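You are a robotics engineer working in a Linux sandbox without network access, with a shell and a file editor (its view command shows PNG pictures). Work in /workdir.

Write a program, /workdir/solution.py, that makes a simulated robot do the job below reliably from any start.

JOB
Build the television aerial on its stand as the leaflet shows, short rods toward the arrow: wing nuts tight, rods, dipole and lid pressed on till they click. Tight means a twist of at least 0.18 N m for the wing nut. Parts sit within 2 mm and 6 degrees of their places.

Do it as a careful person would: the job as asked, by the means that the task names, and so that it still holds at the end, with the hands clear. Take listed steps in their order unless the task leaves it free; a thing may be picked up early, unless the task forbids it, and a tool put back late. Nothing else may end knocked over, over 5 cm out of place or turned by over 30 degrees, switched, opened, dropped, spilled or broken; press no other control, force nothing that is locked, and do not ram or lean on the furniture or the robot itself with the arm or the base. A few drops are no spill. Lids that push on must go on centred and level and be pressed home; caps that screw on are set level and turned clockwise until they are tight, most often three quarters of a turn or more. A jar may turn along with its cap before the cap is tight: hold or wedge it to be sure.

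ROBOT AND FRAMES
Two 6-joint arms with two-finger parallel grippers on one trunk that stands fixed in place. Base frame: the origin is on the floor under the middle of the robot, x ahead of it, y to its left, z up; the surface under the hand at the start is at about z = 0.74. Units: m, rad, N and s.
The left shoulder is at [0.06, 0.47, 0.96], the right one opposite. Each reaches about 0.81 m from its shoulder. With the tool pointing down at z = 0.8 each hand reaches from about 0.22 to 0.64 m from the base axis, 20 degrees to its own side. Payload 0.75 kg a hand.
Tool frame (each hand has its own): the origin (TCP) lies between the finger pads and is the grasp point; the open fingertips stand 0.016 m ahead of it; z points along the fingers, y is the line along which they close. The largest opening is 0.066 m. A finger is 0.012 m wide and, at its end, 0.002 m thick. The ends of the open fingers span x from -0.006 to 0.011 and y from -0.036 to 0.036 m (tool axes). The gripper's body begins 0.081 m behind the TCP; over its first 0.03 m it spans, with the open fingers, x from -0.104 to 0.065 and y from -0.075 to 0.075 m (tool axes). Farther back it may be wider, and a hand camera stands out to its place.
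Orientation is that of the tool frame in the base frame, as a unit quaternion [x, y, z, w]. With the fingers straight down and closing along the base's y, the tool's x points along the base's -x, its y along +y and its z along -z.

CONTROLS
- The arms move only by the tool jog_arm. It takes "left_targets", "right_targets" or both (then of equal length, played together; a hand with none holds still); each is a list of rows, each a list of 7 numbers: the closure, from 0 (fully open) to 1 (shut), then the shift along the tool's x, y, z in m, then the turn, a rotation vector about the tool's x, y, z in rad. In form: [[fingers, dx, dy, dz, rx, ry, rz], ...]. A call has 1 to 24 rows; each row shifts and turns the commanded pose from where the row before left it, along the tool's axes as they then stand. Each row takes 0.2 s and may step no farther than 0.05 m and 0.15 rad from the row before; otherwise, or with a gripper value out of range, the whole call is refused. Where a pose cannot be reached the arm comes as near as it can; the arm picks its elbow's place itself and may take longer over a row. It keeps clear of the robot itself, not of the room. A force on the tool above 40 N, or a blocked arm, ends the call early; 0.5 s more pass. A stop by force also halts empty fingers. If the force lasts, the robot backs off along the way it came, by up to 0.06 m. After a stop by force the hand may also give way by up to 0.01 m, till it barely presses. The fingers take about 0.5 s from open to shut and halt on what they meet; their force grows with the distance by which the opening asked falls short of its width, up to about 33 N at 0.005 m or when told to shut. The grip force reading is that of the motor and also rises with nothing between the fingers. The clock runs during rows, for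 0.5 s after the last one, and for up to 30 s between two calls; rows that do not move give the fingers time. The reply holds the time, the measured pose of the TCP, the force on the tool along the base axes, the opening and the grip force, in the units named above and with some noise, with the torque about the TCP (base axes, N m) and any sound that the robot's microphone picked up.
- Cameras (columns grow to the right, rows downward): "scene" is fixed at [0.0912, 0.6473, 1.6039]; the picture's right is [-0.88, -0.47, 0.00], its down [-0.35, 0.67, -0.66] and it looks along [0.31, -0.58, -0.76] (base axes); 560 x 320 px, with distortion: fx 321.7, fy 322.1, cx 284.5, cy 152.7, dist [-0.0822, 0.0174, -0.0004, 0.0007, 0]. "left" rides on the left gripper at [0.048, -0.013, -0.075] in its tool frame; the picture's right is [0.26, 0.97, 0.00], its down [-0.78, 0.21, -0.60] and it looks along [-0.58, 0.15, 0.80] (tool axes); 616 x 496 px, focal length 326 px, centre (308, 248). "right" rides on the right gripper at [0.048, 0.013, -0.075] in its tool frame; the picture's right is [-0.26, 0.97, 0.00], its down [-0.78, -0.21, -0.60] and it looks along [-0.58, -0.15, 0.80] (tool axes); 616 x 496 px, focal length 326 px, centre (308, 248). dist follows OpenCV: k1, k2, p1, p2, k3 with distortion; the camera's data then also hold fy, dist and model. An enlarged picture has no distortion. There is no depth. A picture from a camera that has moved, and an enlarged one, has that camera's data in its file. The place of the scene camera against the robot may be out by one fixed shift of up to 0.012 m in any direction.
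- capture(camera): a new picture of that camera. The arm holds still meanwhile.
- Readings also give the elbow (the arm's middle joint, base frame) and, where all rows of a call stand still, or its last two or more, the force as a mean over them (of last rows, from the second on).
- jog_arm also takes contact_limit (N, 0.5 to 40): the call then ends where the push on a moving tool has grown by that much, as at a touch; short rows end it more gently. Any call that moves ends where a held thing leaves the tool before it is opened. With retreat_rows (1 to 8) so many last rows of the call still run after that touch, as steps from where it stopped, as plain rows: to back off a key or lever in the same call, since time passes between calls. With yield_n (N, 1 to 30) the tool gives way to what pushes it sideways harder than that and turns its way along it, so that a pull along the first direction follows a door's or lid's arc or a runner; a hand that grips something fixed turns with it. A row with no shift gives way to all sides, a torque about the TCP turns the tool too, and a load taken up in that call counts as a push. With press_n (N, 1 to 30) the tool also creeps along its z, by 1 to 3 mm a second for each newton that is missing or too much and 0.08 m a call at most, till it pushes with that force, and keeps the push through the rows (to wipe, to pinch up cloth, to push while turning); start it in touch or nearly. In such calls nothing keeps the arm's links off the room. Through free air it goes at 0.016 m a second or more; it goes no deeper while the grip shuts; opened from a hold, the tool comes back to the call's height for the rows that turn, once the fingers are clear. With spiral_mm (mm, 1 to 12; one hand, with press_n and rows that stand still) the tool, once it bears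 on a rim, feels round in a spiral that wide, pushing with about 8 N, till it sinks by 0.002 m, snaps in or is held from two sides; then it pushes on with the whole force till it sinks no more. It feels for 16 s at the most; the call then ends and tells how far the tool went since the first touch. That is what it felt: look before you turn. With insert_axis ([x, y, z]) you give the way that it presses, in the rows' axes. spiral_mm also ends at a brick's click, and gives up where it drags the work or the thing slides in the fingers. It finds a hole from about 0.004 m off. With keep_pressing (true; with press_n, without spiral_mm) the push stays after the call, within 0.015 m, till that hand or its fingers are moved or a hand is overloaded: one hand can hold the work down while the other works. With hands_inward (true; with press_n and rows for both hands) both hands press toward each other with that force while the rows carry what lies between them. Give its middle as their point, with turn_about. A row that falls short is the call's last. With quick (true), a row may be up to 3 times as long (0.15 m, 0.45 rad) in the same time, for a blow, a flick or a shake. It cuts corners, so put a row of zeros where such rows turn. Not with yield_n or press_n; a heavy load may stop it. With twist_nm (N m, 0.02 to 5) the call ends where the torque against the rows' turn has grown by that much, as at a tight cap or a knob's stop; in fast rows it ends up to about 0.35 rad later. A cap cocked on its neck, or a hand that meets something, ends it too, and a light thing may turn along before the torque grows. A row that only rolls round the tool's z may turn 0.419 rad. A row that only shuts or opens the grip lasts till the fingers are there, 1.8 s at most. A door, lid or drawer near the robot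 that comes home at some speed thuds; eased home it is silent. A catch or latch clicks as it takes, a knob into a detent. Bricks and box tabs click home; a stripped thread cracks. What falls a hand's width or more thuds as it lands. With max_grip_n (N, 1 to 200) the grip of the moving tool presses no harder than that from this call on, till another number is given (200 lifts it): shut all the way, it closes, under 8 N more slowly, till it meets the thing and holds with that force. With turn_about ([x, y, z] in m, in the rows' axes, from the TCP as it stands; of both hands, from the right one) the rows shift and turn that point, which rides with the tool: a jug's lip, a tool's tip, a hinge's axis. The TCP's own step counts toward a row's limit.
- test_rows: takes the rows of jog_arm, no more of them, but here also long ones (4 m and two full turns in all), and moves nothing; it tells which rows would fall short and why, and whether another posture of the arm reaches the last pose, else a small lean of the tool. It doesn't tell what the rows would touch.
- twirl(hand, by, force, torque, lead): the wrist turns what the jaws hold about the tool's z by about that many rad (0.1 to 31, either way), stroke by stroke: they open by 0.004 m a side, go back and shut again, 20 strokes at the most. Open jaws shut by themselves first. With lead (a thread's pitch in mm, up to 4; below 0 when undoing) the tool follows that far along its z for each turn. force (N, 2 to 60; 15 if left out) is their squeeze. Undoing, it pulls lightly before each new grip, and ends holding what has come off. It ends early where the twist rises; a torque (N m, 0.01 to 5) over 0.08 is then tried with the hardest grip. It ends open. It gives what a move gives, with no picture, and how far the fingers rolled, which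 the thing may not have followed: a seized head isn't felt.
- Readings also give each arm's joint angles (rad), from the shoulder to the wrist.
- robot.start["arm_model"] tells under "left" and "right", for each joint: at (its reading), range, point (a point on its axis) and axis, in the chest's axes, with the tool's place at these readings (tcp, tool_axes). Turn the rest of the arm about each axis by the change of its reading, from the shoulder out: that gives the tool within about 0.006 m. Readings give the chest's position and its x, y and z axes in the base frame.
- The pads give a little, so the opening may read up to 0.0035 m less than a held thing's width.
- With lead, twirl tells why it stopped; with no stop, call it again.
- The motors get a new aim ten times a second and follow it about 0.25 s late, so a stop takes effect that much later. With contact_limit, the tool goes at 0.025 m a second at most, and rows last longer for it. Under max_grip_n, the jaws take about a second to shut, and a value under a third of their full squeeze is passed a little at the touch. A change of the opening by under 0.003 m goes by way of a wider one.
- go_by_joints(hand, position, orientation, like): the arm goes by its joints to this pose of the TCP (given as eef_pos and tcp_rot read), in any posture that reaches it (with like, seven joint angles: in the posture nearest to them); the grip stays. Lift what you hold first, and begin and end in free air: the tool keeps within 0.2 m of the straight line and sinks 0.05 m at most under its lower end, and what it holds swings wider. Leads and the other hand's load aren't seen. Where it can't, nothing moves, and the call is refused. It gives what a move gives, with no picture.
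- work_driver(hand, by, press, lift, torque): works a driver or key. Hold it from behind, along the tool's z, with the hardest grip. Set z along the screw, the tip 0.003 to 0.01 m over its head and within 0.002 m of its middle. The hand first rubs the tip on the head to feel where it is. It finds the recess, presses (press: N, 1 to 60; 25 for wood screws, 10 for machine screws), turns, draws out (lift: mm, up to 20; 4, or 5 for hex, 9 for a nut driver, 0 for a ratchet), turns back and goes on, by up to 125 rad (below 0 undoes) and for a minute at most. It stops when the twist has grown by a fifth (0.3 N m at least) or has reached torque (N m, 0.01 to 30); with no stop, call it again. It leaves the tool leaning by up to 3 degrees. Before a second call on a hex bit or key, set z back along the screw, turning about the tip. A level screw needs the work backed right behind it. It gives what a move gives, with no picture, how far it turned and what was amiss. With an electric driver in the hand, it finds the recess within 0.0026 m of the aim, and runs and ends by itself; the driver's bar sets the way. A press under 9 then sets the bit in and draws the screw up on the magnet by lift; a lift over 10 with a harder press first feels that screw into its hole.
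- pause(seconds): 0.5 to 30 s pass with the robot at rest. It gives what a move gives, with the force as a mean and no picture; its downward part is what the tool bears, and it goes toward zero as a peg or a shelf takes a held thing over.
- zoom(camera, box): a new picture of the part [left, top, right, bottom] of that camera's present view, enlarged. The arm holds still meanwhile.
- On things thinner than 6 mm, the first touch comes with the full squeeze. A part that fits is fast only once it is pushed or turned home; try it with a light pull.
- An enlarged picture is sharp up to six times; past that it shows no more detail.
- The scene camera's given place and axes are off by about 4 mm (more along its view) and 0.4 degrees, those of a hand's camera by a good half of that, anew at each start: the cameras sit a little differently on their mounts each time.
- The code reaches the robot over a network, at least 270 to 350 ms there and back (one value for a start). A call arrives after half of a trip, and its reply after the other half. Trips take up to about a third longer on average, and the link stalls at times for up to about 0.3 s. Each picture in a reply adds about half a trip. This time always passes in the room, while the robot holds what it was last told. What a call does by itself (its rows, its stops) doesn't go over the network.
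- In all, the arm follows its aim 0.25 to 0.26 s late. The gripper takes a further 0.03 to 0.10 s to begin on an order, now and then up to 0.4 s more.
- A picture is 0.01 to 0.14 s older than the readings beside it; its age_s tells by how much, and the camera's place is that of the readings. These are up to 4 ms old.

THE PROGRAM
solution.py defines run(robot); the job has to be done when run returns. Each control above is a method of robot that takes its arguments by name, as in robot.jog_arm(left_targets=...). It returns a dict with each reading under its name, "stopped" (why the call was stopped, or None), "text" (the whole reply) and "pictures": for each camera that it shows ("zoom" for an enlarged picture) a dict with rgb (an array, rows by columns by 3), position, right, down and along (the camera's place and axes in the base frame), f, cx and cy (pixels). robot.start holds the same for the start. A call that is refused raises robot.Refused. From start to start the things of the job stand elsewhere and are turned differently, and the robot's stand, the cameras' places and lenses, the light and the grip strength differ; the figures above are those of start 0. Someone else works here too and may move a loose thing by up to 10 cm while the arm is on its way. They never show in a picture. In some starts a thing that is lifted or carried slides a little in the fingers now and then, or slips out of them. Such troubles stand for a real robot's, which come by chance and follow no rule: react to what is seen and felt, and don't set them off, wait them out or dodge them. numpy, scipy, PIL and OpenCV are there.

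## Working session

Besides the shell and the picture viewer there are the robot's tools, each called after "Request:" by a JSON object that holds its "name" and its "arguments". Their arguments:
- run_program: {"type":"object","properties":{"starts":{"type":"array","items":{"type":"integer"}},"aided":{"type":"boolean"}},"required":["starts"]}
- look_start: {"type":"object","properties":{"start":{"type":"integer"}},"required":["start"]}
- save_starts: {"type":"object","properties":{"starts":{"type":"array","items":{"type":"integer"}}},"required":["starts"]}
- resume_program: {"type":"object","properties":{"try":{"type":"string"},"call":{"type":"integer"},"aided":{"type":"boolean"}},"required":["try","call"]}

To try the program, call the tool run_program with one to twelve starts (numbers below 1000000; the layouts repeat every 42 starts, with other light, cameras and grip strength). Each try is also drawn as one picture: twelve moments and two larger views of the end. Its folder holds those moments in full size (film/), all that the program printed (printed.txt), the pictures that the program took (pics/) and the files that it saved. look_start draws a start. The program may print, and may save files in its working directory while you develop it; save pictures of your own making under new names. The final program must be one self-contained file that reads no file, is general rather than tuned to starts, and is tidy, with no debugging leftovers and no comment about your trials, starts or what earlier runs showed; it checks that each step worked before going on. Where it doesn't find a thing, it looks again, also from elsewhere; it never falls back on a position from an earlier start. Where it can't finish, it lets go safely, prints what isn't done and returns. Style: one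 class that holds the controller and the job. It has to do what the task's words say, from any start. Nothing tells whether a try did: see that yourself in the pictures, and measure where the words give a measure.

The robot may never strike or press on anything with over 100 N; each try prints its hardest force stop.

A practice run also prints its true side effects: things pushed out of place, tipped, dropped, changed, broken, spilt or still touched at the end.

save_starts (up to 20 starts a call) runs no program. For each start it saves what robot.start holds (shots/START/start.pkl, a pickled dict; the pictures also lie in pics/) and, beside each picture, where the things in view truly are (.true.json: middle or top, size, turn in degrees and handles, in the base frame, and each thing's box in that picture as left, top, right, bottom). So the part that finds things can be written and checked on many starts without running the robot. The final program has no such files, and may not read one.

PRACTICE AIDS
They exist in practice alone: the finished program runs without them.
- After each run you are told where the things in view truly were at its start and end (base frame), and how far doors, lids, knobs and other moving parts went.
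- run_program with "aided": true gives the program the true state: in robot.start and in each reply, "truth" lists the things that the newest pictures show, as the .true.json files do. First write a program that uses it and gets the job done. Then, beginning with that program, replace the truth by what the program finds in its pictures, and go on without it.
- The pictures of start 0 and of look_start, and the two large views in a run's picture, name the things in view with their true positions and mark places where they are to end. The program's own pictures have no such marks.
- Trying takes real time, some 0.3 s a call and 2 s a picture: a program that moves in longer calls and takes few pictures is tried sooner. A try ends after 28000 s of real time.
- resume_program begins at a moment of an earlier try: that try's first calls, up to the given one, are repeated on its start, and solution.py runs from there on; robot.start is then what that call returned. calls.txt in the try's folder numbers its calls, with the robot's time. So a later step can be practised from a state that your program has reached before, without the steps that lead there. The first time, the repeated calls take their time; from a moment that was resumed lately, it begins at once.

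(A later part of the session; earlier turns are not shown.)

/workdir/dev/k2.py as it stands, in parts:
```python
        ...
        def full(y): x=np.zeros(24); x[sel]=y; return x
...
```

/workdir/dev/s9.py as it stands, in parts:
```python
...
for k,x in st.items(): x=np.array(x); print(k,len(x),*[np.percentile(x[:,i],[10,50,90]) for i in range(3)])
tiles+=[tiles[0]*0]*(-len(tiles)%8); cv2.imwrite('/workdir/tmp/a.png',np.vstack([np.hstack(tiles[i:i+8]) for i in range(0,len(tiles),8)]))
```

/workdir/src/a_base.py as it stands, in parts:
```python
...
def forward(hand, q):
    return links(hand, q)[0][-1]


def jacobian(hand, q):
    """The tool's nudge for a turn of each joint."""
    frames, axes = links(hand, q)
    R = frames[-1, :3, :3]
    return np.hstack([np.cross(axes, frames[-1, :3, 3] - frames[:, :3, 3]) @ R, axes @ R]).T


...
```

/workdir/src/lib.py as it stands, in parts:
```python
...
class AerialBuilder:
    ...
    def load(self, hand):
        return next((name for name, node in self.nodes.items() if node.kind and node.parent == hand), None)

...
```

```bash
cd /workdir; cat > dev/r31.py <<'EOF'
import pickle, numpy as np, sys
np.set_printoptions(precision=1, suppress=True, linewidth=200)
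rec = pickle.load(open(sys.argv[1], 'rb'))
a0, q0 = rec[0][1], rec[0][2]
print(a0.round(3), ((q0 - a0) * 1e3))
last = None
for tag, a, q, raw, F, M, t in rec:
    if tag != last: print('---', tag); last = tag
    print((a - a0) * 1e3, (q - q0) * 1e3, F, M.round(2))
EOF
python dev/r31.py runs/031_start2/rec.pkl
```

```text
[0.6 0.4 1.4 0.  1.3 1.3] [  1.  -14.    7.5   2.3   9.8  -7.4]
--- start
[0. 0. 0. 0. 0. 0.] [0. 0. 0. 0. 0. 0.] [-4.6  3.7  0.1] [ 0.1  0.1 -0. ]
--- q6
[ 0.  0.  0. -0.  0.  2.] [-0.1  0.3 -1.  -0.3 -0.5 -0. ] [-4.6  2.8  0.4] [ 0.1  0.1 -0. ]
[ 0.  0.  0. -0.  0.  4.] [-1.   0.5 -1.3 -0.8 -4.7  1.9] [-3.4  1.2  0.7] [ 0.1  0.1 -0.1]
[0. 0. 0. 0. 0. 6.] [-1.6  1.5 -1.8  0.3 -5.1  3.4] [-2.9  2.2  0.2] [ 0.1  0.1 -0. ]
[ 0.  0.  0. -0.  0.  8.] [-1.   1.8 -2.7 -0.8 -6.6  7.6] [-1.8  1.4  1.9] [ 0.1  0.2 -0. ]
[ 0.  0.  0.  0.  0. 10.] [-1.2  2.6 -2.9 -0.3 -8.7  9.3] [-3.8  2.9 -0.1] [0.  0.1 0. ]
[ 0.  0.  0. -0.  0. 12.] [-0.9  5.4 -3.1 -1.7 -9.4 17.3] [-5.3  3.5  0.8] [-0.1 -0.1 -0. ]
[ 0.  0.  0. -0.  0. 14.] [-1.   6.2 -5.8 -1.7 -8.6 17.3] [-5.3  3.6 -0.8] [-0.1 -0.1 -0. ]
[ 0.  0.  0. -0.  0. 16.] [-0.7  6.1 -6.2 -1.9 -9.3 17.4] [-4.8  3.1 -0.9] [-0.1 -0.1 -0. ]
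[ 0.  0.  0. -0.  0. 18.] [-0.4  6.7 -6.8 -3.3 -9.  26.7] [-4.3  4.2 -0.3] [-0.1 -0.1  0. ]
[ 0.  0.  0. -0.  0. 20.] [-0.2  7.4 -7.9 -3.2 -8.6 26.8] [-2.2  2.4  0.2] [-0. -0. -0.]
[ 0.  0.  0. -0.  0. 18.] [-0.2  7.4 -7.9 -3.2 -8.6 26.8] [-1.6  0.6  0.6] [-0. -0.  0.]
[ 0.  0.  0. -0.  0. 16.] [-0.1  8.  -8.4 -3.2 -8.5 26.9] [-2.3  2.   1.1] [-0.  -0.1 -0. ]
[ 0.  0.  0. -0.  0. 14.] [-0.2  8.2 -8.5 -3.2 -8.7 26.8] [-2.6  1.2  0.5] [-0.1  0.  -0. ]
[ 0.  0.  0. -0.  0. 12.] [  0.1   8.2  -8.4  -2.7 -13.4  20.2] [-0.6  0.3  1.1] [0.  0.  0.1]
[ 0.  0.  0.  0.  0. 10.] [ -0.4   8.5  -8.7  -1.1 -10.8  19.8] [-2.5  1.8 -0.2] [-0.1 -0.1  0. ]
[ 0.  0.  0. -0.  0.  8.] [ -0.6   8.6 -10.6  -1.5  -5.6  19.7] [-5.5  3.8 -1.8] [-0.1 -0.1 -0. ]
[0. 0. 0. 0. 0. 6.] [ -1.2   9.2 -11.8  -1.4  -4.5  14.2] [-3.4  2.4 -0.5] [-0.1 -0.1 -0. ]
[0. 0. 0. 0. 0. 4.] [ -1.3   9.5 -12.4  -1.5  -4.3  14.2] [-3.7  3.7 -0.5] [-0.1 -0.   0. ]
[0. 0. 0. 0. 0. 2.] [ -1.4   9.6 -12.6  -1.5  -4.4  14.1] [-2.2  1.4  0.2] [-0.1 -0.   0. ]
[0. 0. 0. 0. 0. 0.] [ -1.2   9.7 -12.7  -1.5  -4.5  14.2] [-1.9  1.4  0.5] [-0.1 -0.   0. ]
--- q5
[ 0.  -0.   0.   0.   1.5  0. ] [ -1.2   9.9 -12.6  -1.5  -4.6  14.2] [-1.6  1.7  0.6] [-0.1 -0.   0. ]
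[ 0.1 -0.   0.1  0.   3.1  0.1] [ -0.5  10.9 -13.7  -2.2  -5.3  14.6] [-1.9  2.3  0.9] [-0.1 -0.1 -0. ]
[ 0.1 -0.1  0.1  0.   4.6  0.1] [ -0.5  11.4 -14.   -2.2  -5.2  14.6] [-0.2 -0.1  1. ] [-0.   0.1  0. ]
[ 0.2 -0.1  0.1  0.1  6.2  0.1] [ -2.7  11.3 -13.4   0.1  -1.7   1.9] [-2.   1.7 -0.4] [-0.1 -0.2  0. ]
[ 0.2 -0.1  0.1  0.1  7.7  0.2] [ -2.8  11.4 -13.3   0.1  -1.7   1.8] [-1.7  1.2  0.1] [-0.1 -0.1  0. ]
[ 0.2 -0.1  0.2  0.1  9.2  0.2] [ -3.3  11.7 -12.8  -0.4  -1.3   1.6] [ 2.3 -1.9  1.4] [-0. -0. -0.]
[ 0.3 -0.1  0.2  0.1 10.8  0.3] [ -3.4  11.8 -11.6  -0.5  -1.7   1.6] [ 2.4 -0.9  1.5] [ 0. -0.  0.]
[ 0.3 -0.1  0.2  0.1 12.3  0.3] [ -3.2  12.3 -11.4  -1.   -1.4   1.7] [ 0.6 -2.   0.8] [-0. -0. -0.]
[ 0.4 -0.2  0.3  0.2 13.9  0.3] [ -3.6  12.9 -11.9  -1.4   0.5   1.6] [-0.6  0.5  1. ] [-0.1 -0.1 -0. ]
[ 0.4 -0.2  0.3  0.2 15.4  0.4] [-3.  12.3 -7.5 -1.7 -0.   1.9] [ 2.4 -1.2  1.2] [-0.  0.  0.]
[ 0.5 -0.2  0.3  0.2 16.9  0.4] [-1.5 11.9 -7.  -2.9  2.4  3.9] [ 0.3  0.4 -0.2] [-0.1 -0.1  0. ]
[ 0.5 -0.2  0.3  0.2 18.5  0.4] [-1.3 12.1 -7.1 -2.8  2.8  4. ] [0.5 0.1 0.4] [-0.1 -0.1  0. ]
[ 0.5 -0.2  0.3  0.2 16.9  0.4] [-0.8 12.2 -6.8 -3.6  3.4  4.3] [-3.5  1.9 -0.4] [-0.1 -0.1 -0. ]
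[ 0.4 -0.2  0.3  0.2 15.4  0.4] [-0.8 12.  -6.9 -3.6  3.5  4.3] [-2.6  1.1 -1.5] [-0.1 -0.1 -0. ]
[ 0.4 -0.2  0.3  0.2 13.9  0.3] [-0.7 12.6 -7.9 -3.6  4.   4.3] [-2.5  1.5 -0.4] [-0.1 -0.1 -0. ]
[ 0.3 -0.1  0.2  0.1 12.3  0.3] [-0.7 12.5 -8.1 -3.6  5.3  4.4] [-4.8  3.5 -1.5] [-0.1 -0.1 -0. ]
[ 0.3 -0.1  0.2  0.1 10.8  0.3] [-0.6 12.9 -8.8 -3.6  5.5  4.4] [-4.3  3.4 -1.9] [-0.1 -0.1 -0. ]
[ 0.2 -0.1  0.2  0.1  9.2  0.2] [ -0.7  13.4 -10.1  -3.6   6.    4.4] [-3.3  2.3 -0.9] [ 0. -0.  0.]
[ 0.2 -0.1  0.2  0.1  7.7  0.2] [ -0.7  13.4 -10.5  -3.6   6.    4.4] [-2.4  1.8 -0.6] [ 0. -0. -0.]
[ 0.2 -0.1  0.1  0.1  6.2  0.1] [ -1.5  13.5 -12.2  -2.8   5.8   3.8] [-3.   2.   0.6] [ 0.  0. -0.]
[ 0.1 -0.   0.1  0.   4.6  0.1] [ -1.5  13.9 -12.5  -2.8   5.6   3.9] [-0.8  0.   1.5] [ 0.1  0.1 -0. ]
[ 0.1 -0.   0.1  0.   3.1  0.1] [ -1.3  13.9 -12.6  -2.7   5.5   3.9] [-2.2  2.2  0. ] [ 0.  0. -0.]
[ 0.  -0.   0.   0.   1.5  0. ] [ -1.4  14.1 -13.2   0.9  -0.    2.4] [-1.   0.1  0.5] [0.1 0.1 0. ]
[ 0.  0.  0.  0. -0. -0.] [ -1.4  14.1 -13.2   0.9  -0.    2.4] [-1.3  0.7  0.3] [0.1 0.1 0. ]
--- q5d
[ 0.1 -0.   0.1 -0.1  1.5  0.1] [ -2.8  14.3 -13.2   0.8  -0.2  -0.2] [ 1.5 -1.4  1.1] [ 0.1  0.1 -0. ]
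[ 0.1 -0.1  0.1 -0.1  3.   0.2] [ -3.7  14.4 -12.7   1.2  -1.5  -3.5] [ 1.2 -1.   0.4] [0.1 0.1 0. ]
[ 0.2 -0.1  0.2 -0.2  4.5  0.2] [ -3.9  14.9 -12.2   1.6  -1.1   2. ] [ 1.  -0.6  0.8] [ 0.1  0.  -0. ]
[ 0.3 -0.1  0.2 -0.2  6.   0.3] [ -3.8  15.1 -11.9   1.6  -1.3  -1.3] [ 1.  -0.7  2. ] [ 0.1  0.1 -0. ]
[ 0.3 -0.2  0.3 -0.3  7.5  0.4] [ -3.3  15.8 -12.2  -0.3   1.9  -0.8] [ 1.9 -1.   0.1] [ 0.1  0.  -0.1]
[ 0.4 -0.2  0.3 -0.3  9.   0.5] [ -3.1  16.  -11.9  -0.4   1.8   1.7] [ 1.1 -0.8  0.3] [ 0.1  0.  -0. ]
[ 0.5 -0.2  0.4 -0.4 10.5  0.6] [ -2.9  15.7 -10.7  -0.4   1.1   1.8] [ 2.  -0.7  0.4] [ 0.  0. -0.]
[ 0.6 -0.3  0.4 -0.4 12.   0.7] [ -3.   16.1 -10.9   0.2   2.    0.7] [ 0.5 -0.3  0.8] [ 0.  0. -0.]
[ 0.6 -0.3  0.5 -0.5 13.6  0.7] [ -2.3  16.  -10.8  -0.6   9.2   0.2] [-4.3  2.5 -2.2] [-0.  -0.1 -0.1]
[ 0.7 -0.3  0.6 -0.5 15.1  0.8] [ -2.   16.2 -11.7  -1.3   9.4   2.4] [-0.7 -0.6  0.6] [0.1 0.  0. ]
[ 0.8 -0.4  0.6 -0.6 16.6  0.9] [ -2.1  16.5 -11.8  -0.9   9.7  -1.4] [-0.3  0.5  0.2] [ 0. -0. -0.]
[ 0.8 -0.4  0.7 -0.6 18.1  1. ] [ -2.1  16.6 -10.1  -0.6   9.5   0.3] [ 1.2 -0.5  0.4] [ 0.1  0.  -0.1]
[ 0.8 -0.4  0.6 -0.6 16.6  0.9] [-2.3 15.9 -9.5 -0.5  9.3  1.2] [0.1 0.  0.2] [-0.  -0.1 -0. ]
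[ 0.7 -0.3  0.6 -0.5 15.1  0.8] [-2.2 15.8 -9.6 -0.4  9.3  1.3] [-3.1  2.8 -1.6] [-0.1 -0.1 -0.1]
[ 0.6 -0.3  0.5 -0.5 13.5  0.7] [ -2.1  15.7 -10.1  -0.4   9.4   1.3] [-2.9  2.5 -1.1] [-0.1 -0.1 -0. ]
[ 0.6 -0.3  0.5 -0.4 12.   0.7] [ -2.1  16.3 -11.8  -0.3  10.4   5.5] [-3.4  2.5 -1.5] [-0.1 -0.1 -0. ]
[ 0.5 -0.2  0.4 -0.4 10.5  0.6] [ -2.   16.7 -12.4   0.3   5.7   2.2] [-1.   0.   0.9] [-0.   0.1 -0. ]
[ 0.4 -0.2  0.3 -0.3  9.   0.5] [ -1.8  16.7 -12.4   0.1   5.7  -3.4] [-2.3  0.8 -0.5] [-0.  -0.1 -0. ]
[ 0.3 -0.2  0.3 -0.3  7.5  0.4] [ -1.6  16.8 -11.7  -2.    3.5   1.8] [-1.3  0.1  0.4] [ 0.  -0.  -0.1]
[ 0.3 -0.1  0.2 -0.2  6.   0.3] [ -1.4  17.  -12.3   0.6   1.9  -3.2] [-1.4  1.8 -0.6] [-0.  -0.1  0. ]
[ 0.2 -0.1  0.2 -0.2  4.5  0.2] [ -1.8  17.1 -12.7   0.1   2.5   2.3] [-4.1  2.3 -1.9] [-0.  -0.1 -0. ]
[ 0.1 -0.1  0.1 -0.1  3.   0.2] [ -0.7  16.8 -13.1  -2.   -2.    2.2] [ 2.7 -1.1  1.5] [ 0.1  0.1 -0. ]
[ 0.1 -0.   0.1 -0.1  1.5  0.1] [ -0.6  17.1 -13.3  -1.5  -1.8   5.1] [-0.8 -0.6  0. ] [ 0.  0. -0.]
[ 0.  0.  0.  0. -0.  0.] [ -0.7  17.1 -13.3  -1.4  -1.8  -3.5] [-2.8  1.9 -1. ] [-0.  -0.1  0. ]
--- q1
[ 0.7  0.1 -0.1  0.   0.  -0. ] [ -0.8  17.1 -13.6  -1.5  -1.8  -1.6] [-1.   0.5 -0.3] [-0.1 -0.1 -0.1]
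[ 1.3  0.2 -0.2  0.   0.1 -0.1] [ -0.8  17.1 -13.6  -1.5  -1.8  -1.6] [-1.7  0.4 -0.1] [-0.  -0.1 -0. ]
[ 2.   0.2 -0.3  0.   0.1 -0.1] [ -0.8  17.5 -14.3  -1.5  -1.2  -1.6] [-1.   0.6 -0.2] [-0.  -0.1 -0. ]
[ 2.7  0.3 -0.5  0.   0.2 -0.1] [ -0.8  17.7 -14.2  -1.4  -1.3  -0.2] [ 0.6 -0.5  0.9] [ 0.1  0.  -0. ]
[ 3.4  0.4 -0.6  0.   0.2 -0.2] [ -0.7  17.3 -13.3  -1.3  -1.9  -0.2] [ 1.4 -0.4  0.7] [ 0.1  0.1 -0.1]
[ 4.   0.5 -0.7  0.   0.2 -0.2] [ -0.4  17.3 -13.   -1.1  -1.9   2.2] [-0.1  0.4  0.9] [ 0. -0.  0.]
[ 4.7  0.5 -0.8  0.   0.3 -0.2] [ -0.4  17.3 -13.   -1.1  -1.9   2.2] [0.5 1.7 0.3] [ 0.  -0.1 -0.1]
[ 5.4  0.6 -1.   0.1  0.3 -0.2] [  1.4  17.7 -13.4  -1.1  -1.6   4.1] [-3.6  3.5 -1. ] [-0.1 -0.1 -0. ]
[ 6.   0.7 -1.1  0.1  0.4 -0.3] [  1.5  18.1 -14.5  -1.1  -1.1   4.2] [-3.1  2.7 -0.1] [-0.  -0.1 -0. ]
[ 6.7  0.8 -1.2  0.1  0.4 -0.3] [  1.9  18.2 -14.9  -1.   -1.1   4.3] [-1.4  1.2  0.4] [ 0. -0. -0.]
[ 6.   0.7 -1.1  0.1  0.4 -0.3] [  2.   18.3 -15.   -0.9  -1.2   4.4] [-1.2  0.6 -0.2] [ 0. -0. -0.]
[ 5.4  0.6 -1.   0.1  0.3 -0.2] [  2.4  18.7 -15.4  -1.2  -1.5   4.7] [-1.4  1.9  0.1] [-0.1 -0.1 -0. ]
[ 4.7  0.5 -0.8  0.   0.3 -0.2] [  2.6  19.1 -16.1  -1.1  -0.6   4.7] [-1.   1.  -0.4] [-0.1 -0.1 -0. ]
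[ 4.   0.5 -0.7  0.   0.3 -0.2] [  2.6  19.3 -16.9  -1.1   0.1   4.7] [ 0.  -0.7  0.4] [0. 0. 0.]
[ 3.4  0.4 -0.6  0.   0.2 -0.2] [  2.6  19.5 -16.9  -1.1  -0.    4.7] [ 0.1 -0.6 -0.7] [-0.1 -0.1 -0. ]
[ 2.7  0.3 -0.5  0.   0.2 -0.1] [  2.7  19.5 -17.   -1.1  -0.1   4.8] [-0.7  1.8 -0.2] [-0.  -0.1  0. ]
[ 2.   0.2 -0.4  0.   0.1 -0.1] [  2.7  19.5 -17.   -1.1  -0.1   4.8] [-0.5  0.3 -0.2] [ 0.  -0.1  0. ]
[ 1.3  0.2 -0.2  0.   0.1 -0.1] [  2.7  19.5 -17.   -1.1  -0.1   4.8] [ 0.6  0.  -1.1] [-0.  -0.1  0. ]
[ 0.7  0.1 -0.1  0.   0.  -0. ] [  2.   19.4 -16.8  -0.9   0.    4.4] [ 0.4 -0.8  0.8] [ 0. -0.  0.]
[-0.  0.  0.  0. -0. -0.] [  1.8  19.1 -15.9  -1.   -0.6   4.3] [-0.2 -0.1 -0.4] [-0. -0.  0.]
--- q3
[-0.1  0.2  1.8  0.  -0.  -0.1] [  1.8  19.2 -15.5  -1.   -0.7   4.3] [ 2.2 -1.3  2.3] [ 0.1  0.1 -0. ]
[-0.1  0.4  3.6  0.  -0.  -0.1] [  0.6  19.2 -14.8  -1.4  -0.7   3.8] [ 1.4 -0.4  1.2] [0.1 0.1 0. ]
[-0.2  0.5  5.4  0.  -0.1 -0.2] [ -0.6  19.2 -13.7  -1.1  -3.3   2.2] [ 1.2 -2.1  2.4] [ 0.1  0.1 -0. ]
[-0.2  0.7  7.2  0.1 -0.1 -0.3] [-0.4 19.3 -7.9 -0.9 -6.6  2.2] [ 2.1 -1.8  1.8] [0.1 0.1 0. ]
[-0.3  0.9  9.   0.1 -0.1 -0.3] [-0.3 19.1 -6.8 -1.2 -7.3  5.2] [ 1.3 -0.6  0.8] [ 0.1 -0.  -0. ]
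[-0.4  1.1 10.8  0.1 -0.1 -0.4] [-0.5 19.3 -6.5 -1.2 -7.4  5.1] [ 3.1 -2.1  1.4] [0.1 0.1 0. ]
[-0.4  1.2 12.6  0.1 -0.1 -0.5] [-0.7 19.6 -2.  -1.6 -8.1  5.1] [ 2.3 -0.8  0.9] [0.1 0.1 0. ]
[-0.5  1.4 14.4  0.1 -0.1 -0.5] [-1.  19.4 -1.  -1.2 -8.9  4.9] [ 1.8 -1.3  0.7] [0.1 0.1 0. ]
[-0.6  1.6 16.2  0.1 -0.1 -0.6] [ -1.3  19.4   5.7  -0.4 -10.1   5.9] [ 2.3 -1.4  0.5] [ 0.  0. -0.]
[-0.6  1.7 18.   0.1 -0.1 -0.7] [ -1.6  19.3   5.8  -0.1 -10.    5.7] [ 1.6 -2.   1. ] [ 0. -0.  0.]
[-0.7  1.9 19.8  0.1 -0.1 -0.7] [ -1.3  19.4   8.9  -0.5 -11.8   5.9] [ 3.1 -2.3  0.5] [ 0.1  0.1 -0. ]
[-0.7  2.1 21.6  0.1 -0.1 -0.8] [ -1.5  19.2  10.4   0.2 -12.    5.7] [ 2.5 -1.9  0.9] [0.  0.1 0. ]
[-0.8  2.3 23.4  0.2 -0.1 -0.9] [-2.  19.5 10.6 -1.4 -6.8  5.7] [-3.2  1.8 -0.7] [-0.1 -0.1 -0. ]
[-0.9  2.4 25.2  0.2 -0.2 -0.9] [-1.3 19.1 13.4 -1.6 -8.5  4.7] [ 2.8 -1.7  1.7] [ 0.1  0.1 -0. ]
[-0.8  2.3 23.4  0.2 -0.1 -0.9] [-1.6 19.3 13.5 -1.2 -8.6  5.9] [-2.1  2.1 -0.3] [-0.1 -0.1 -0. ]
[-0.7  2.1 21.6  0.1 -0.1 -0.8] [-1.6 19.1 13.4 -1.2 -8.5  5.9] [-1.6  0.5 -1.1] [-0.1 -0.1 -0. ]
[-0.7  1.9 19.8  0.1 -0.1 -0.7] [-1.5 19.1 13.2 -1.7 -6.6  6. ] [-3.   3.2 -1.1] [-0.1 -0.1  0. ]
[-0.6  1.8 18.   0.1 -0.1 -0.7] [-1.6 19.3 12.  -1.2 -6.6  5.9] [-0.4  0.   0.9] [0.1 0.1 0. ]
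[-0.6  1.6 16.2  0.1 -0.1 -0.6] [-1.3 19.3 11.6 -1.5 -6.6  4.8] [-2.   1.8 -0.9] [0.  0.1 0. ]
[-0.5  1.4 14.4  0.1 -0.1 -0.5] [-1.9 19.4  8.7 -1.2 -6.6  4.4] [-3.1  2.5 -1.6] [-0.1 -0.   0. ]
[-0.4  1.3 12.6  0.1 -0.1 -0.5] [-1.5 19.7  4.6 -2.1 -6.   4.7] [-4.1  2.7 -1.9] [-0.1 -0.1 -0. ]
[-0.4  1.1 10.8  0.1 -0.1 -0.4] [-1.1 19.9  1.6 -1.4 -4.   4.8] [-4.   2.3 -1.1] [-0.1 -0.1  0. ]
[-0.3  0.9  9.   0.1 -0.1 -0.3] [-1.1 19.8  1.2 -1.4 -3.9  4.9] [-1.6  0.6 -0.5] [0.  0.1 0. ]
[-0.3  0.8  7.2  0.1 -0.1 -0.3] [-0.9 19.6  0.5 -1.3 -3.4  4.9] [-3.6  1.5 -1.6] [0. 0. 0.]
[-0.2  0.6  5.4  0.  -0.1 -0.2] [-1.1 20.1 -0.9 -1.4 -2.8  4.9] [-2.7  2.  -2.3] [-0.1 -0.  -0. ]
[-0.1  0.4  3.6  0.  -0.  -0.1] [-0.7 19.2 -5.  -1.6 -3.6  5.1] [-3.5  2.7 -0.9] [-0.1 -0.1  0. ]
[-0.1  0.3  1.8  0.  -0.  -0.1] [-0.8 19.4 -5.9 -1.6 -3.3  5. ] [-1.4  1.1 -0.2] [0.1 0.1 0.1]
[-0.   0.1 -0.   0.  -0.  -0. ] [-0.5 19.3 -6.1 -2.3 -3.7  5.3] [-0.1  0.2 -0.7] [ 0.1  0.1 -0. ]
--- q2
[-0.1  4.3 -0.2  0.  -0.  -0.1] [-0.4 19.2 -6.2 -2.3 -4.8  5.3] [-1.4  1.1  0.2] [ 0.1  0.1 -0. ]
[-0.1  8.4 -0.4  0.   0.  -0.1] [-0.7 19.2 -6.4 -2.1 -9.   5.1] [-1.1  1.5  0.6] [ 0. -0.  0.]
[-0.2 12.6 -0.6  0.   0.1 -0.2] [-0.8 19.5 -6.5 -2.1 -9.2  5.1] [-1.7  2.1  0.4] [ 0.1  0.1 -0. ]
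[-0.2 16.8 -0.8  0.   0.1 -0.2] [ -0.3  22.   -8.2  -1.9 -10.2   5.3] [-4.2  3.6  0.1] [-0.  -0.1  0. ]
[-0.3 20.9 -0.9  0.   0.1 -0.3] [ -1.1  26.  -10.4   0.4  -6.9   3.6] [-2.9  2.1  0.7] [ 0.1  0.1 -0. ]
[-0.3 25.1 -1.1  0.   0.2 -0.3] [ -1.2  28.  -10.6  -0.   -9.9   3.6] [-1.2  0.   1.4] [0.1 0.1 0. ]
[-0.4 29.3 -1.3  0.   0.2 -0.4] [-1.2 34.4 -9.5  0.7 -8.3  3.5] [-4.2  3.9  0.2] [-0.1 -0.1  0. ]
[-0.4 33.4 -1.5 -0.   0.3 -0.4] [-1.3 38.  -9.4  0.4 -8.1  3.5] [-4.2  1.8  0.8] [0.1 0.1 0. ]
[-0.4 37.6 -1.7 -0.   0.3 -0.5] [ -1.6  42.6 -10.4  -0.3 -10.1   3.4] [-3.9  2.1  0.6] [-0.1 -0.1  0. ]
[-0.5 41.8 -1.8 -0.   0.3 -0.5] [ -1.7  47.3 -12.2   0.4  -4.7   3.3] [-2.1  0.7  0.4] [0. 0. 0.]
[-0.5 45.9 -2.  -0.   0.4 -0.6] [ -1.9  48.4 -12.4   0.9  -6.8   3.1] [-1.6  0.3  1.4] [0.1 0.2 0. ]
[-0.6 50.1 -2.2 -0.   0.4 -0.6] [ -1.9  55.3 -12.1   0.8  -6.7   3.1] [-1.9  1.5  0.3] [-0.1 -0.   0. ]
[-0.6 54.3 -2.4 -0.   0.5 -0.7] [ -1.6  59.3 -12.1   0.6  -6.8   3.3] [-1.8  1.9  1.1] [ 0.  0. -0.]
[-0.7 58.4 -2.6 -0.   0.5 -0.7] [ -1.4  60.7 -12.2  -0.1  -8.8   3.5] [-0.1  0.4  2.5] [ 0.1  0.1 -0. ]
[-0.6 54.3 -2.4 -0.   0.5 -0.7] [ -1.4  61.  -12.1  -0.1  -9.1   3.5] [-2.8  1.8  0.6] [-0. -0. -0.]
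[-0.6 50.2 -2.3 -0.   0.4 -0.6] [ -1.4  61.4 -12.3   0.2  -8.2   3.5] [-3.5  1.8 -0.8] [-0.1 -0.1 -0. ]
[-0.5 46.  -2.1 -0.   0.4 -0.6] [ -1.4  61.4 -12.6   0.2  -7.    3.5] [-3.1  2.8 -0.6] [ 0. -0. -0.]
[-0.5 41.9 -2.  -0.   0.4 -0.5] [ -1.6  61.4 -13.4   1.   -4.9   3.5] [-4.7  2.6 -0.9] [-0.1 -0.1 -0. ]
[-0.4 37.7 -1.9 -0.   0.4 -0.5] [ -1.5  61.5 -13.9   0.1  -5.5   3.4] [ 1.8 -0.9  0.8] [0.1 0.1 0. ]
[-0.4 33.6 -1.7 -0.   0.3 -0.4] [ -1.5  61.3 -14.    0.1  -5.4   3.4] [-0.8 -0.3 -1. ] [-0.1  0.   0. ]
[-0.4 29.4 -1.6  0.   0.3 -0.4] [ -1.5  60.8 -13.9   0.2  -3.9   3.7] [-2.1  1.8 -3.4] [-0.1 -0.1  0.1]
[-0.3 25.3 -1.4  0.   0.3 -0.3] [ -3.2  60.6 -14.6   1.7  -2.3  -0.6] [ 0.3 -0.5 -1.4] [ 0. -0.  0.]
[-0.3 21.2 -1.3  0.   0.3 -0.3] [ -3.2  60.3 -14.8  -1.1  -2.   -0.2] [ 2.2 -1.2 -0.7] [-0.  0.  0.]
[-0.2 17.  -1.2  0.   0.3 -0.2] [ -3.4  59.6 -11.6  -0.8  -8.6  -0.3] [ 7.3 -5.6 -0.6] [0.1 0.1 0. ]
[-0.2 12.9 -1.   0.   0.2 -0.2] [ -3.4  59.1 -11.4  -0.8  -8.3  -0.3] [ 4.  -3.  -1.4] [-0.  -0.1  0. ]
[-0.1  8.7 -0.9  0.   0.2 -0.1] [ -3.3  55.8 -11.4  -1.   -7.9  -0.3] [ 3.3 -2.6 -1.7] [-0. -0. -0.]
[-0.1  4.6 -0.8  0.   0.2 -0.1] [ -3.7  51.8 -10.6  -0.9  -9.   -0.5] [ 4.6 -4.5 -1.6] [-0.   0.   0.1]
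[-0.   0.5 -0.6 -0.   0.2 -0. ] [ -3.4  48.2 -10.6  -1.2  -6.7   0.7] [ 1.3 -0.1 -2.5] [-0.1 -0.2 -0. ]
```

```bash
cd /workdir; cat > dev/r31b.py <<'EOF'
import pickle, numpy as np, sys
exec(open('/workdir/src/a_base.py').read())
import matplotlib; matplotlib.use('Agg'); import matplotlib.pyplot as plt
rec = pickle.load(open(sys.argv[1], 'rb'))
A = np.array([r[1] for r in rec]); Q = np.array([r[2] for r in rec]); RAW = np.array([r[3] for r in rec])
tau = []
for tag, a, q, raw, F, M, t in rec:
    T = forward('left', q); R = T[:3, :3]
    tau.append(-jacobian('left', q).T @ np.concatenate([R.T @ F, R.T @ M]))
tau = np.array(tau)
fig, ax = plt.subplots(6, 1, figsize=(14, 14))
for j in range(6):
    ax[j].plot((A[:, j] - A[0, j]) * 1e3, 'k'); ax[j].plot((Q[:, j] - A[0, j]) * 1e3, 'b.-'); ax[j].plot((RAW[:, j] - A[0, j]) * 1e3, 'c.'); b = ax[j].twinx(); b.plot(tau[:, j], 'r.-', lw=0.5); ax[j].grid()
plt.tight_layout(); plt.savefig('/workdir/tmp/a.png', dpi=80)
EOF
rm -f tmp/a.png; python dev/r31b.py runs/031_start2/rec.pkl
```

```text
Traceback (most recent call last):
  File "/workdir/dev/r31b.py", line 3, in <module>
    import matplotlib; matplotlib.use('Agg'); import matplotlib.pyplot as plt
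    ^^^^^^^^^^^^^^^^^
ModuleNotFoundError: No module named 'matplotlib'
```

```bash
cd /workdir; cat > dev/plot.py <<'EOF'
import numpy as np, cv2
def panels(rows, path='/workdir/tmp/a.png', W=1400, H=190):
    ims = []
    for title, series in rows:
        im = np.full((H, W, 3), 255, np.uint8)
        groups = {}
        for y, col, g in series: groups.setdefault(g, []).append(np.asarray(y, float))
        for gi, (g, ys) in enumerate(groups.items()):
            lo, hi = min(y.min() for y in ys), max(y.max() for y in ys); hi += 1e-9
            cv2.putText(im, f'{title} {g}: {lo:.2f}..{hi:.2f}', (5 + 400 * gi, 12), 0, 0.45, (0, 0, 0))
            for y, col, gg in series:
                if gg == g:
                    p = np.stack([np.linspace(5, W - 5, len(y)), H - 5 - (np.asarray(y) - lo) / (hi - lo) * (H - 22)], 1).astype(np.int32)
                    cv2.polylines(im, [p], False, col, 1, cv2.LINE_AA)
                    for x in p: cv2.circle(im, tuple(int(v) for v in x), 2, col, -1)
        im[-1] = 0; ims.append(im)
    cv2.imwrite(path, np.vstack(ims))
EOF
cat > dev/r31b.py <<'EOF'
import pickle, numpy as np, sys
exec(open('/workdir/src/a_base.py').read()); exec(open('/workdir/dev/plot.py').read())
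rec = pickle.load(open(sys.argv[1], 'rb'))
A = np.array([r[1] for r in rec]); Q = np.array([r[2] for r in rec]); RAW = np.array([r[3] for r in rec])
tau = []
for tag, a, q, raw, F, M, t in rec:
    T = forward('left', q); R = T[:3, :3]
    tau.append(-jacobian('left', q).T @ np.concatenate([R.T @ F, R.T @ M]))
tau = np.array(tau)
panels([(f'q{j+1}', [((A[:, j] - A[0, j]) * 1e3, (0, 0, 0), 'mrad'), ((Q[:, j] - A[0, j]) * 1e3, (255, 0, 0), 'mrad'), (tau[:, j], (0, 0, 255), 'tau')]) for j in range(6)])
EOF
rm -f tmp/a.png; python dev/r31b.py runs/031_start2/rec.pkl
```

```text
(no output)
```

View /workdir/tmp/a.png

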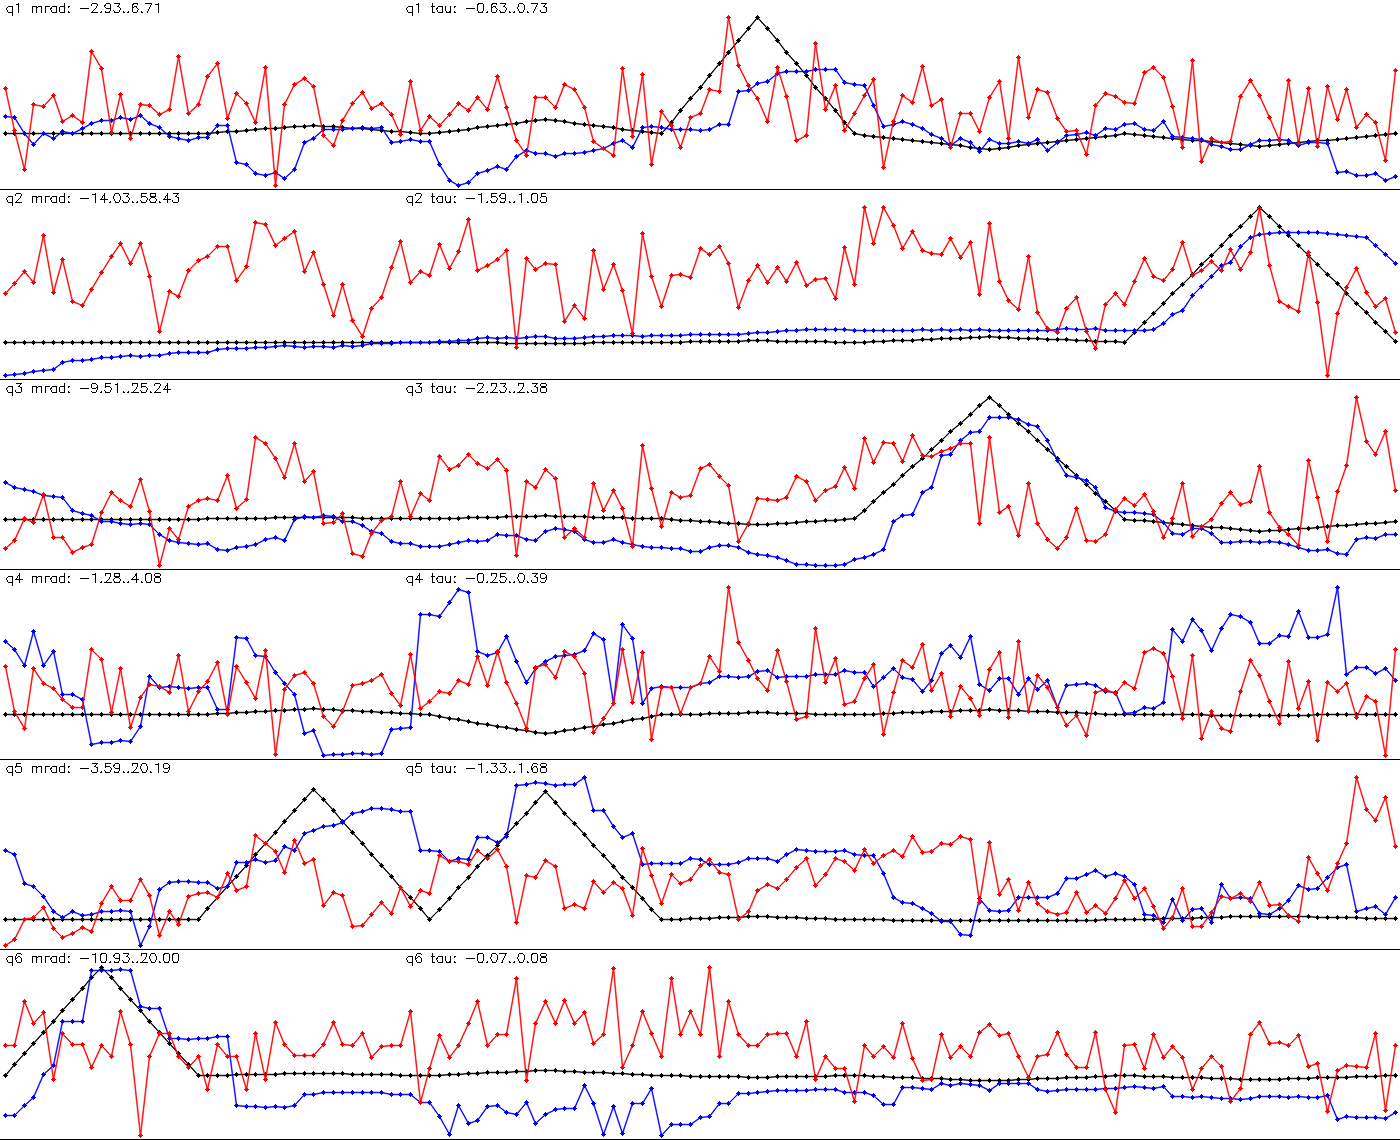

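```bash
cd /workdir; grep -h CHECKPOINT runs/028_start*/log.txt; sed -n '/mount boom/,/CHECKPOINT done clamp/p' runs/028_start3/log.txt | cut -c1-220 | head -120
```

```text
[95] CHECKPOINT survey t 307.0 cpu 122
[30] CHECKPOINT survey t 78.9 cpu 63
[69] CHECKPOINT hover boom t 212.5 cpu 101
[80] CHECKPOINT done boom t 225.9 cpu 103
[102] CHECKPOINT hover clamp t 275.4 cpu 116
[114] CHECKPOINT done clamp t 288.4 cpu 117
[139] CHECKPOINT hover nut 3 t 345.2 cpu 135
[145] CHECKPOINT set nut 3 t 353.6 cpu 135
[274] CHECKPOINT hover nut 2 t 766.2 cpu 251
[280] CHECKPOINT set nut 2 t 774.7 cpu 251
[549] CHECKPOINT hover nut 1 t 1698.7 cpu 509
[555] CHECKPOINT set nut 1 t 1706.2 cpu 509
[34] CHECKPOINT survey t 116.1 cpu 67
[105] CHECKPOINT hover boom t 326.6 cpu 139
[120] CHECKPOINT done boom t 343.7 cpu 141
[136] CHECKPOINT hover clamp t 378.4 cpu 150
[148] CHECKPOINT done clamp t 392.2 cpu 151
[168] CHECKPOINT hover nut 1 t 445.1 cpu 166
[174] CHECKPOINT set nut 1 t 453.4 cpu 166
[443] CHECKPOINT hover nut 3 t 1362.7 cpu 427
[449] CHECKPOINT set nut 3 t 1371.0 cpu 428
[95] mount boom left cost 0.6 ['stand']
[95] travel left 32 spare 0 [13. 29.]
[98]   fit boom ok score 0.74 odd 0.6 share 1.00 away [-1.3 -0.3 -0.2 -1.3 -0.1  0.2]
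[98]   wide boom ok score 0.72 odd 0.1 share 1.00 away [-1.3 -0.4 -0.3 -1.8 -0.1  0.2]
[98]   fit stand ok score 0.73 odd 2.1 share 0.44 away [-0.6  0.5  0.2  0.4 -0.1 -0. ]
[98]    doubt [0.5 0.7 0.5 2.1 0.3 0.2]
[98]    doubt [0.5 0.7 0.5 2.1 0.3 0.2]
[100]   fit boom ok score 0.76 odd 0.0 share 1.00 away [-0.  -0.1 -0.  -0.3  0.  -0. ]
[100]   wide boom ok score 0.76 odd 0.0 share 1.00 away [-0.  -0.1 -0.  -0.6  0.  -0. ]
[100]   fit stand ok score 0.73 odd 0.7 share 0.41 away [-0.1  0.1 -0.2  0.2 -0.  -0. ]
[102]   fit boom ok score 0.76 odd 0.0 share 1.00 away [-0.  -0.  -0.  -0.1  0.  -0. ]
[102]   wide boom ok score 0.76 odd 0.0 share 1.00 away [-0.  -0.  -0.  -0.2  0.  -0. ]
[102]   fit stand ok score 0.74 odd 0.5 share 0.40 away [-0.1 -0.1 -0.2  0.1 -0.   0. ]
[102]    settle [ 0.9 -0.4 -2.7] [0.6 0.2 0.1]
[103]    settle [-0.6 -1.2 -3.2] [-0.1  0.2 -0.3]
[104]    settle [-0.6  0.2 -2.3] [-0.3 -0.1 -0.3]
[105]    doubt [0.5 0.6 0.5 1.5 0.2 0.1]
[105] CHECKPOINT hover boom t 326.6 cpu 139
[106] touch [ 0.1 -0.2 24.2  0.4 -0.4  0.3] F [7.0, -6.6, -1.1] M [0.1, 0.13, 0.0] w 0.014 32.4 lag [-1. 30. -9.  3.  9.  5.] tool [457.6  19.3 877.7]
[107] wiggled [ 0.2 -0.  21.6  0.6 -0.6 -0.1] F [3.9, -4.3, -1.3] M [0.07, 0.05, -0.03] w 0.014 33.2 lag [-3. 29.  2.  5. -3. -7.] tool [457.7  19.3 875.1]
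[108] z 18 [ 0.1 -0.4 17.9  0.  -0.2  0.2] F [-6.9, 5.5, -0.5] M [-0.05, -0.03, 0.0] w 0.014 33.2 lag [ -1. -13.  16.   8. -11.  -5.] tool [457.5  19.3 871.4]
[109] z 13 [ 0.3  0.3 14.3  0.3 -0.1  0.3] F [0.6, -0.4, 1.5] M [0.11, 0.12, -0.05] w 0.014 33.3 lag [-0. -9. -8.  5.  6.  6.] tool [458.1  19.1 867.8]
[110] z 8 [ 0.3 -0.   8.6  0.3 -0.3 -0.2] F [0.5, -1.9, 1.2] M [0.19, 0.07, -0.01] w 0.014 32.7 lag [  1.  -5. -17.   4.  16.   1.] tool [457.8  19.2 862.1]
[111] z 3 [-0.1 -0.4  2.8  0.3 -0.4 -0. ] F [1.0, -0.6, 1.7] M [0.15, 0.08, -0.03] w 0.014 32.9 lag [ -0.  -3. -20.   6.  20.  -6.] tool [457.5  19.5 856.3]
[112] z -2 [-0.4 -0.2 -0.   0.1 -0.2  0.2] F [-6.9, 6.2, 1.6] M [0.11, -0.04, 0.02] w 0.014 32.8 lag [ -0. -12.   2.   9.   7.  -5.] tool [457.7  19.8 853.5]
[113] push 0 [-0.4 -0.2 -0.   0.1 -0.2  0.2] F [-2.7, 2.2, 4.3] M [0.24, 0.16, -0.01] w 0.014 33.4 lag [  0. -17.  -4.  10.   6.  -5.] tool [457.7  19.8 853.5]
[114]    TRUTH {'name': 'aerial boom', 'centre': [0.46, 0.012, 0.846], 'yaw': -90.0, 'tilt': 2, 'foot_top_z': [0.832, 0.861]}
[119]   fit stand ok score 0.67 odd 1.4 share 0.89 away [ 0.4  0.2  0.1  0.1  0.2 -0. ]
[119]   fit boom ok score 0.78 odd 3.4 share 0.93 away [ 1.9  0.5  0.2 -1.1  0.4 -0. ]
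[119]   wide boom ok score 0.79 odd 0.3 share 0.93 away [ 1.9  0.3  0.4 -1.8  0.3 -0. ]
[119] PLACED boom [ 1.   0.2  0.1 -1.   0.1  0.1] [0.3 0.6 0.5 2.2 0.3 0.2]
[120]    TRUTH {'name': 'aerial boom', 'centre': [0.46, 0.012, 0.846], 'yaw': -90.0, 'tilt': 0, 'foot_top_z': [0.832, 0.86]}
[120] CHECKPOINT done boom t 343.7 cpu 141
[120] WAY clamp left 0.9 direct (0, 0)
[120] travel left 23 spare 0 [23. 23.]
[122]   fit clamp ok score 0.62 odd 2.9 share 1.00 away [ 1.3 -0.7  1.5  0.2 -0.9  0.6]
[122]   wide clamp ok score 0.65 odd 1.9 share 1.00 away [ 9.6 -0.5  3.1  0.6  0.3  0.5]
[122]   fit dipole ok score 0.51 odd 1.6 share 1.00 away [ 0.1 -0.3 -0.9  0.3  0.  -0.3]
[122]   fit stand ok score 0.59 odd 3.5 share 0.55 away [-0.6 -1.  -0.8 -0.1 -0.2  0.1]
[122] take clamp left change [-0.1 -0.4  0.5  0.4  0.5  0.6] opening 0.036 lean 16
[124]   fit clamp ok score 0.64 odd 4.7 share 1.00 away [-0.2 -0.   1.  -0.2 -0.8  0. ]
[124]   wide clamp ok score 0.71 odd 1.5 share 1.00 away [-1.3  0.1  2.4  0.   0.9 -0. ]
[125]    settle [1.5 1.1 1.2] [-0.2  0.   0. ]
[126]    settle [-0.3 -0.5  2.1] [-0.1 -0.3  0.2]
[127]    grasp error [ 1.1 -0.4 -0.2  0.1  0.3  0.2]
[128] gripped F [2.0, -6.3, 9.8] M [0.3, 0.18, 0.1] w 0.0218 32.8 lag [  2.  -5. -13.   4.   8.  -0.] tool [352.9  81.7 765.2]
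[129] mount clamp left cost 0.5 ['boom', 'stand']
[129] travel left 27 spare 0 [12. 20.]
[132]   fit clamp ok score 0.68 odd 0.6 share 1.00 away [-0.4  0.2 -1.3  0.  -1.2  0.1]
[132]   wide clamp ok score 0.68 odd 0.1 share 1.00 away [-0.4  0.2 -1.3  0.3 -1.2  0.1]
[132]   fit boom ok score 0.82 odd 0.6 share 0.43 away [ 0.8  0.6  0.3 -0.1 -0.1  0. ]
[132]   fit stand ok score 0.74 odd 1.3 share 0.31 away [-0.2  0.1  0.1  0.2  0.1 -0. ]
[132]    doubt [0.4 0.5 0.5 1.2 0.5 0.2]
[132]    doubt [0.4 0.5 0.5 1.2 0.5 0.2]
[134]   fit clamp ok score 0.68 odd 0.1 share 1.00 away [ 0.   0.   0.1  0.  -0.   0. ]
[134]   wide clamp ok score 0.68 odd 0.0 share 1.00 away [ 0.   0.1  0.1  0.3 -0.3  0. ]
[134]   fit boom ok score 0.81 odd 0.3 share 0.42 away [ 0.2  0.   0.  -0.  -0.   0. ]
[134]   fit stand ok score 0.70 odd 1.3 share 0.46 away [-0.2 -0.  -0.2  0.2  0.1 -0. ]
[136]   fit clamp ok score 0.69 odd 0.1 share 1.00 away [-0.  0. -0.  0. -0.  0.]
[136]   wide clamp ok score 0.70 odd 0.0 share 1.00 away [-0.   0.1 -0.1  0.4 -0.1  0. ]
[136]   fit boom ok score 0.81 odd 0.2 share 0.42 away [ 0.   0.2  0.1 -0.  -0.   0. ]
[136]   fit stand ok score 0.75 odd 0.4 share 0.45 away [-0.1 -0.  -0.1  0.1  0.1  0. ]
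[136]    settle [-0.2 -0.3 -2.8] [-0.7  0.1 -0.2]
[136]    doubt [0.3 0.2 0.4 0.9 0.3 0.1]
[136] CHECKPOINT hover clamp t 378.4 cpu 150
[137] touch [-1.9  0.3 10.4  0.2  0.1 -0.1] F [-7.7, 7.0, -0.9] M [0.0, -0.04, -0.01] w 0.0218 33.0 lag [ 1. -7. -5. -3. 12. -0.] tool [458.5  27.2 868.7]
[138] wiggled [-1.9 -1.2  3.8 -0.3 -0.1 -0. ] F [2.0, -2.8, 0.5] M [0.07, 0.09, -0.01] w 0.0218 33.5 lag [-4. -2. -5.  7.  0. -7.] tool [457.1  27.2 862.2]
[139] z 3 [-1.7  0.2  3.3 -0.  -0.1  0.4] F [0.2, 1.4, 3.5] M [0.13, 0.17, -0.07] w 0.0218 33.5 lag [ -7.  -2. -13.  10.  14.  -4.] tool [458.4  27.1 861.6]
[140] z -2 [-1.6  1.1  0.1  0.6 -0.1  0.1] F [-0.8, 2.2, 12.0] M [0.18, 0.28, -0.09] w 0.0218 33.2 lag [ -8.  -1. -20.   4.  26.   1.] tool [459.1  27.  858.4]
[141] push 0 [-1.4  1.1  0.1  0.9 -0.3  0. ] F [-6.3, 9.3, 10.6] M [-0.1, 0.01, 0.05] w 0.0218 33.3 lag [ -7. -13. -14.   6.  12.  -2.] tool [459.   26.9 858.4]
[142]    TRUTH {'name': 'boom clamp', 'centre': [0.461, 0.024, 0.844], 'yaw': 90.0, 'tilt': 0, 'foot_top_z': [0.838, 0.85]}
[147]   fit boom ok score 0.80 odd 1.3 share 0.50 away [ 0.2  0.4  0.3 -0.  -0.  -0.1]
[147]   fit stand ok score 0.72 odd 0.8 share 0.72 away [-0.2 -0.2  0.1  0.   0.   0. ]
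[147]   fit clamp ok score 0.71 odd 3.7 share 0.96 away [ 1.6  0.2 -0.9 -0.3 -2.2 -0.1]
[147]   wide clamp ok score 0.73 odd 0.4 share 0.96 away [ 1.6  0.3 -0.9  0.  -2.7 -0. ]
[147] PLACED clamp [-0.2  0.5  0.7  0.5 -2.5 -0.1] [0.3 0.3 0.5 1.3 0.8 0.2]
[148]    TRUTH {'name': 'boom clamp', 'centre': [0.461, 0.024, 0.844], 'yaw': 90.0, 'tilt': 0, 'foot_top_z': [0.838, 0.85]}
[148] CHECKPOINT done clamp t 392.2 cpu 151
```

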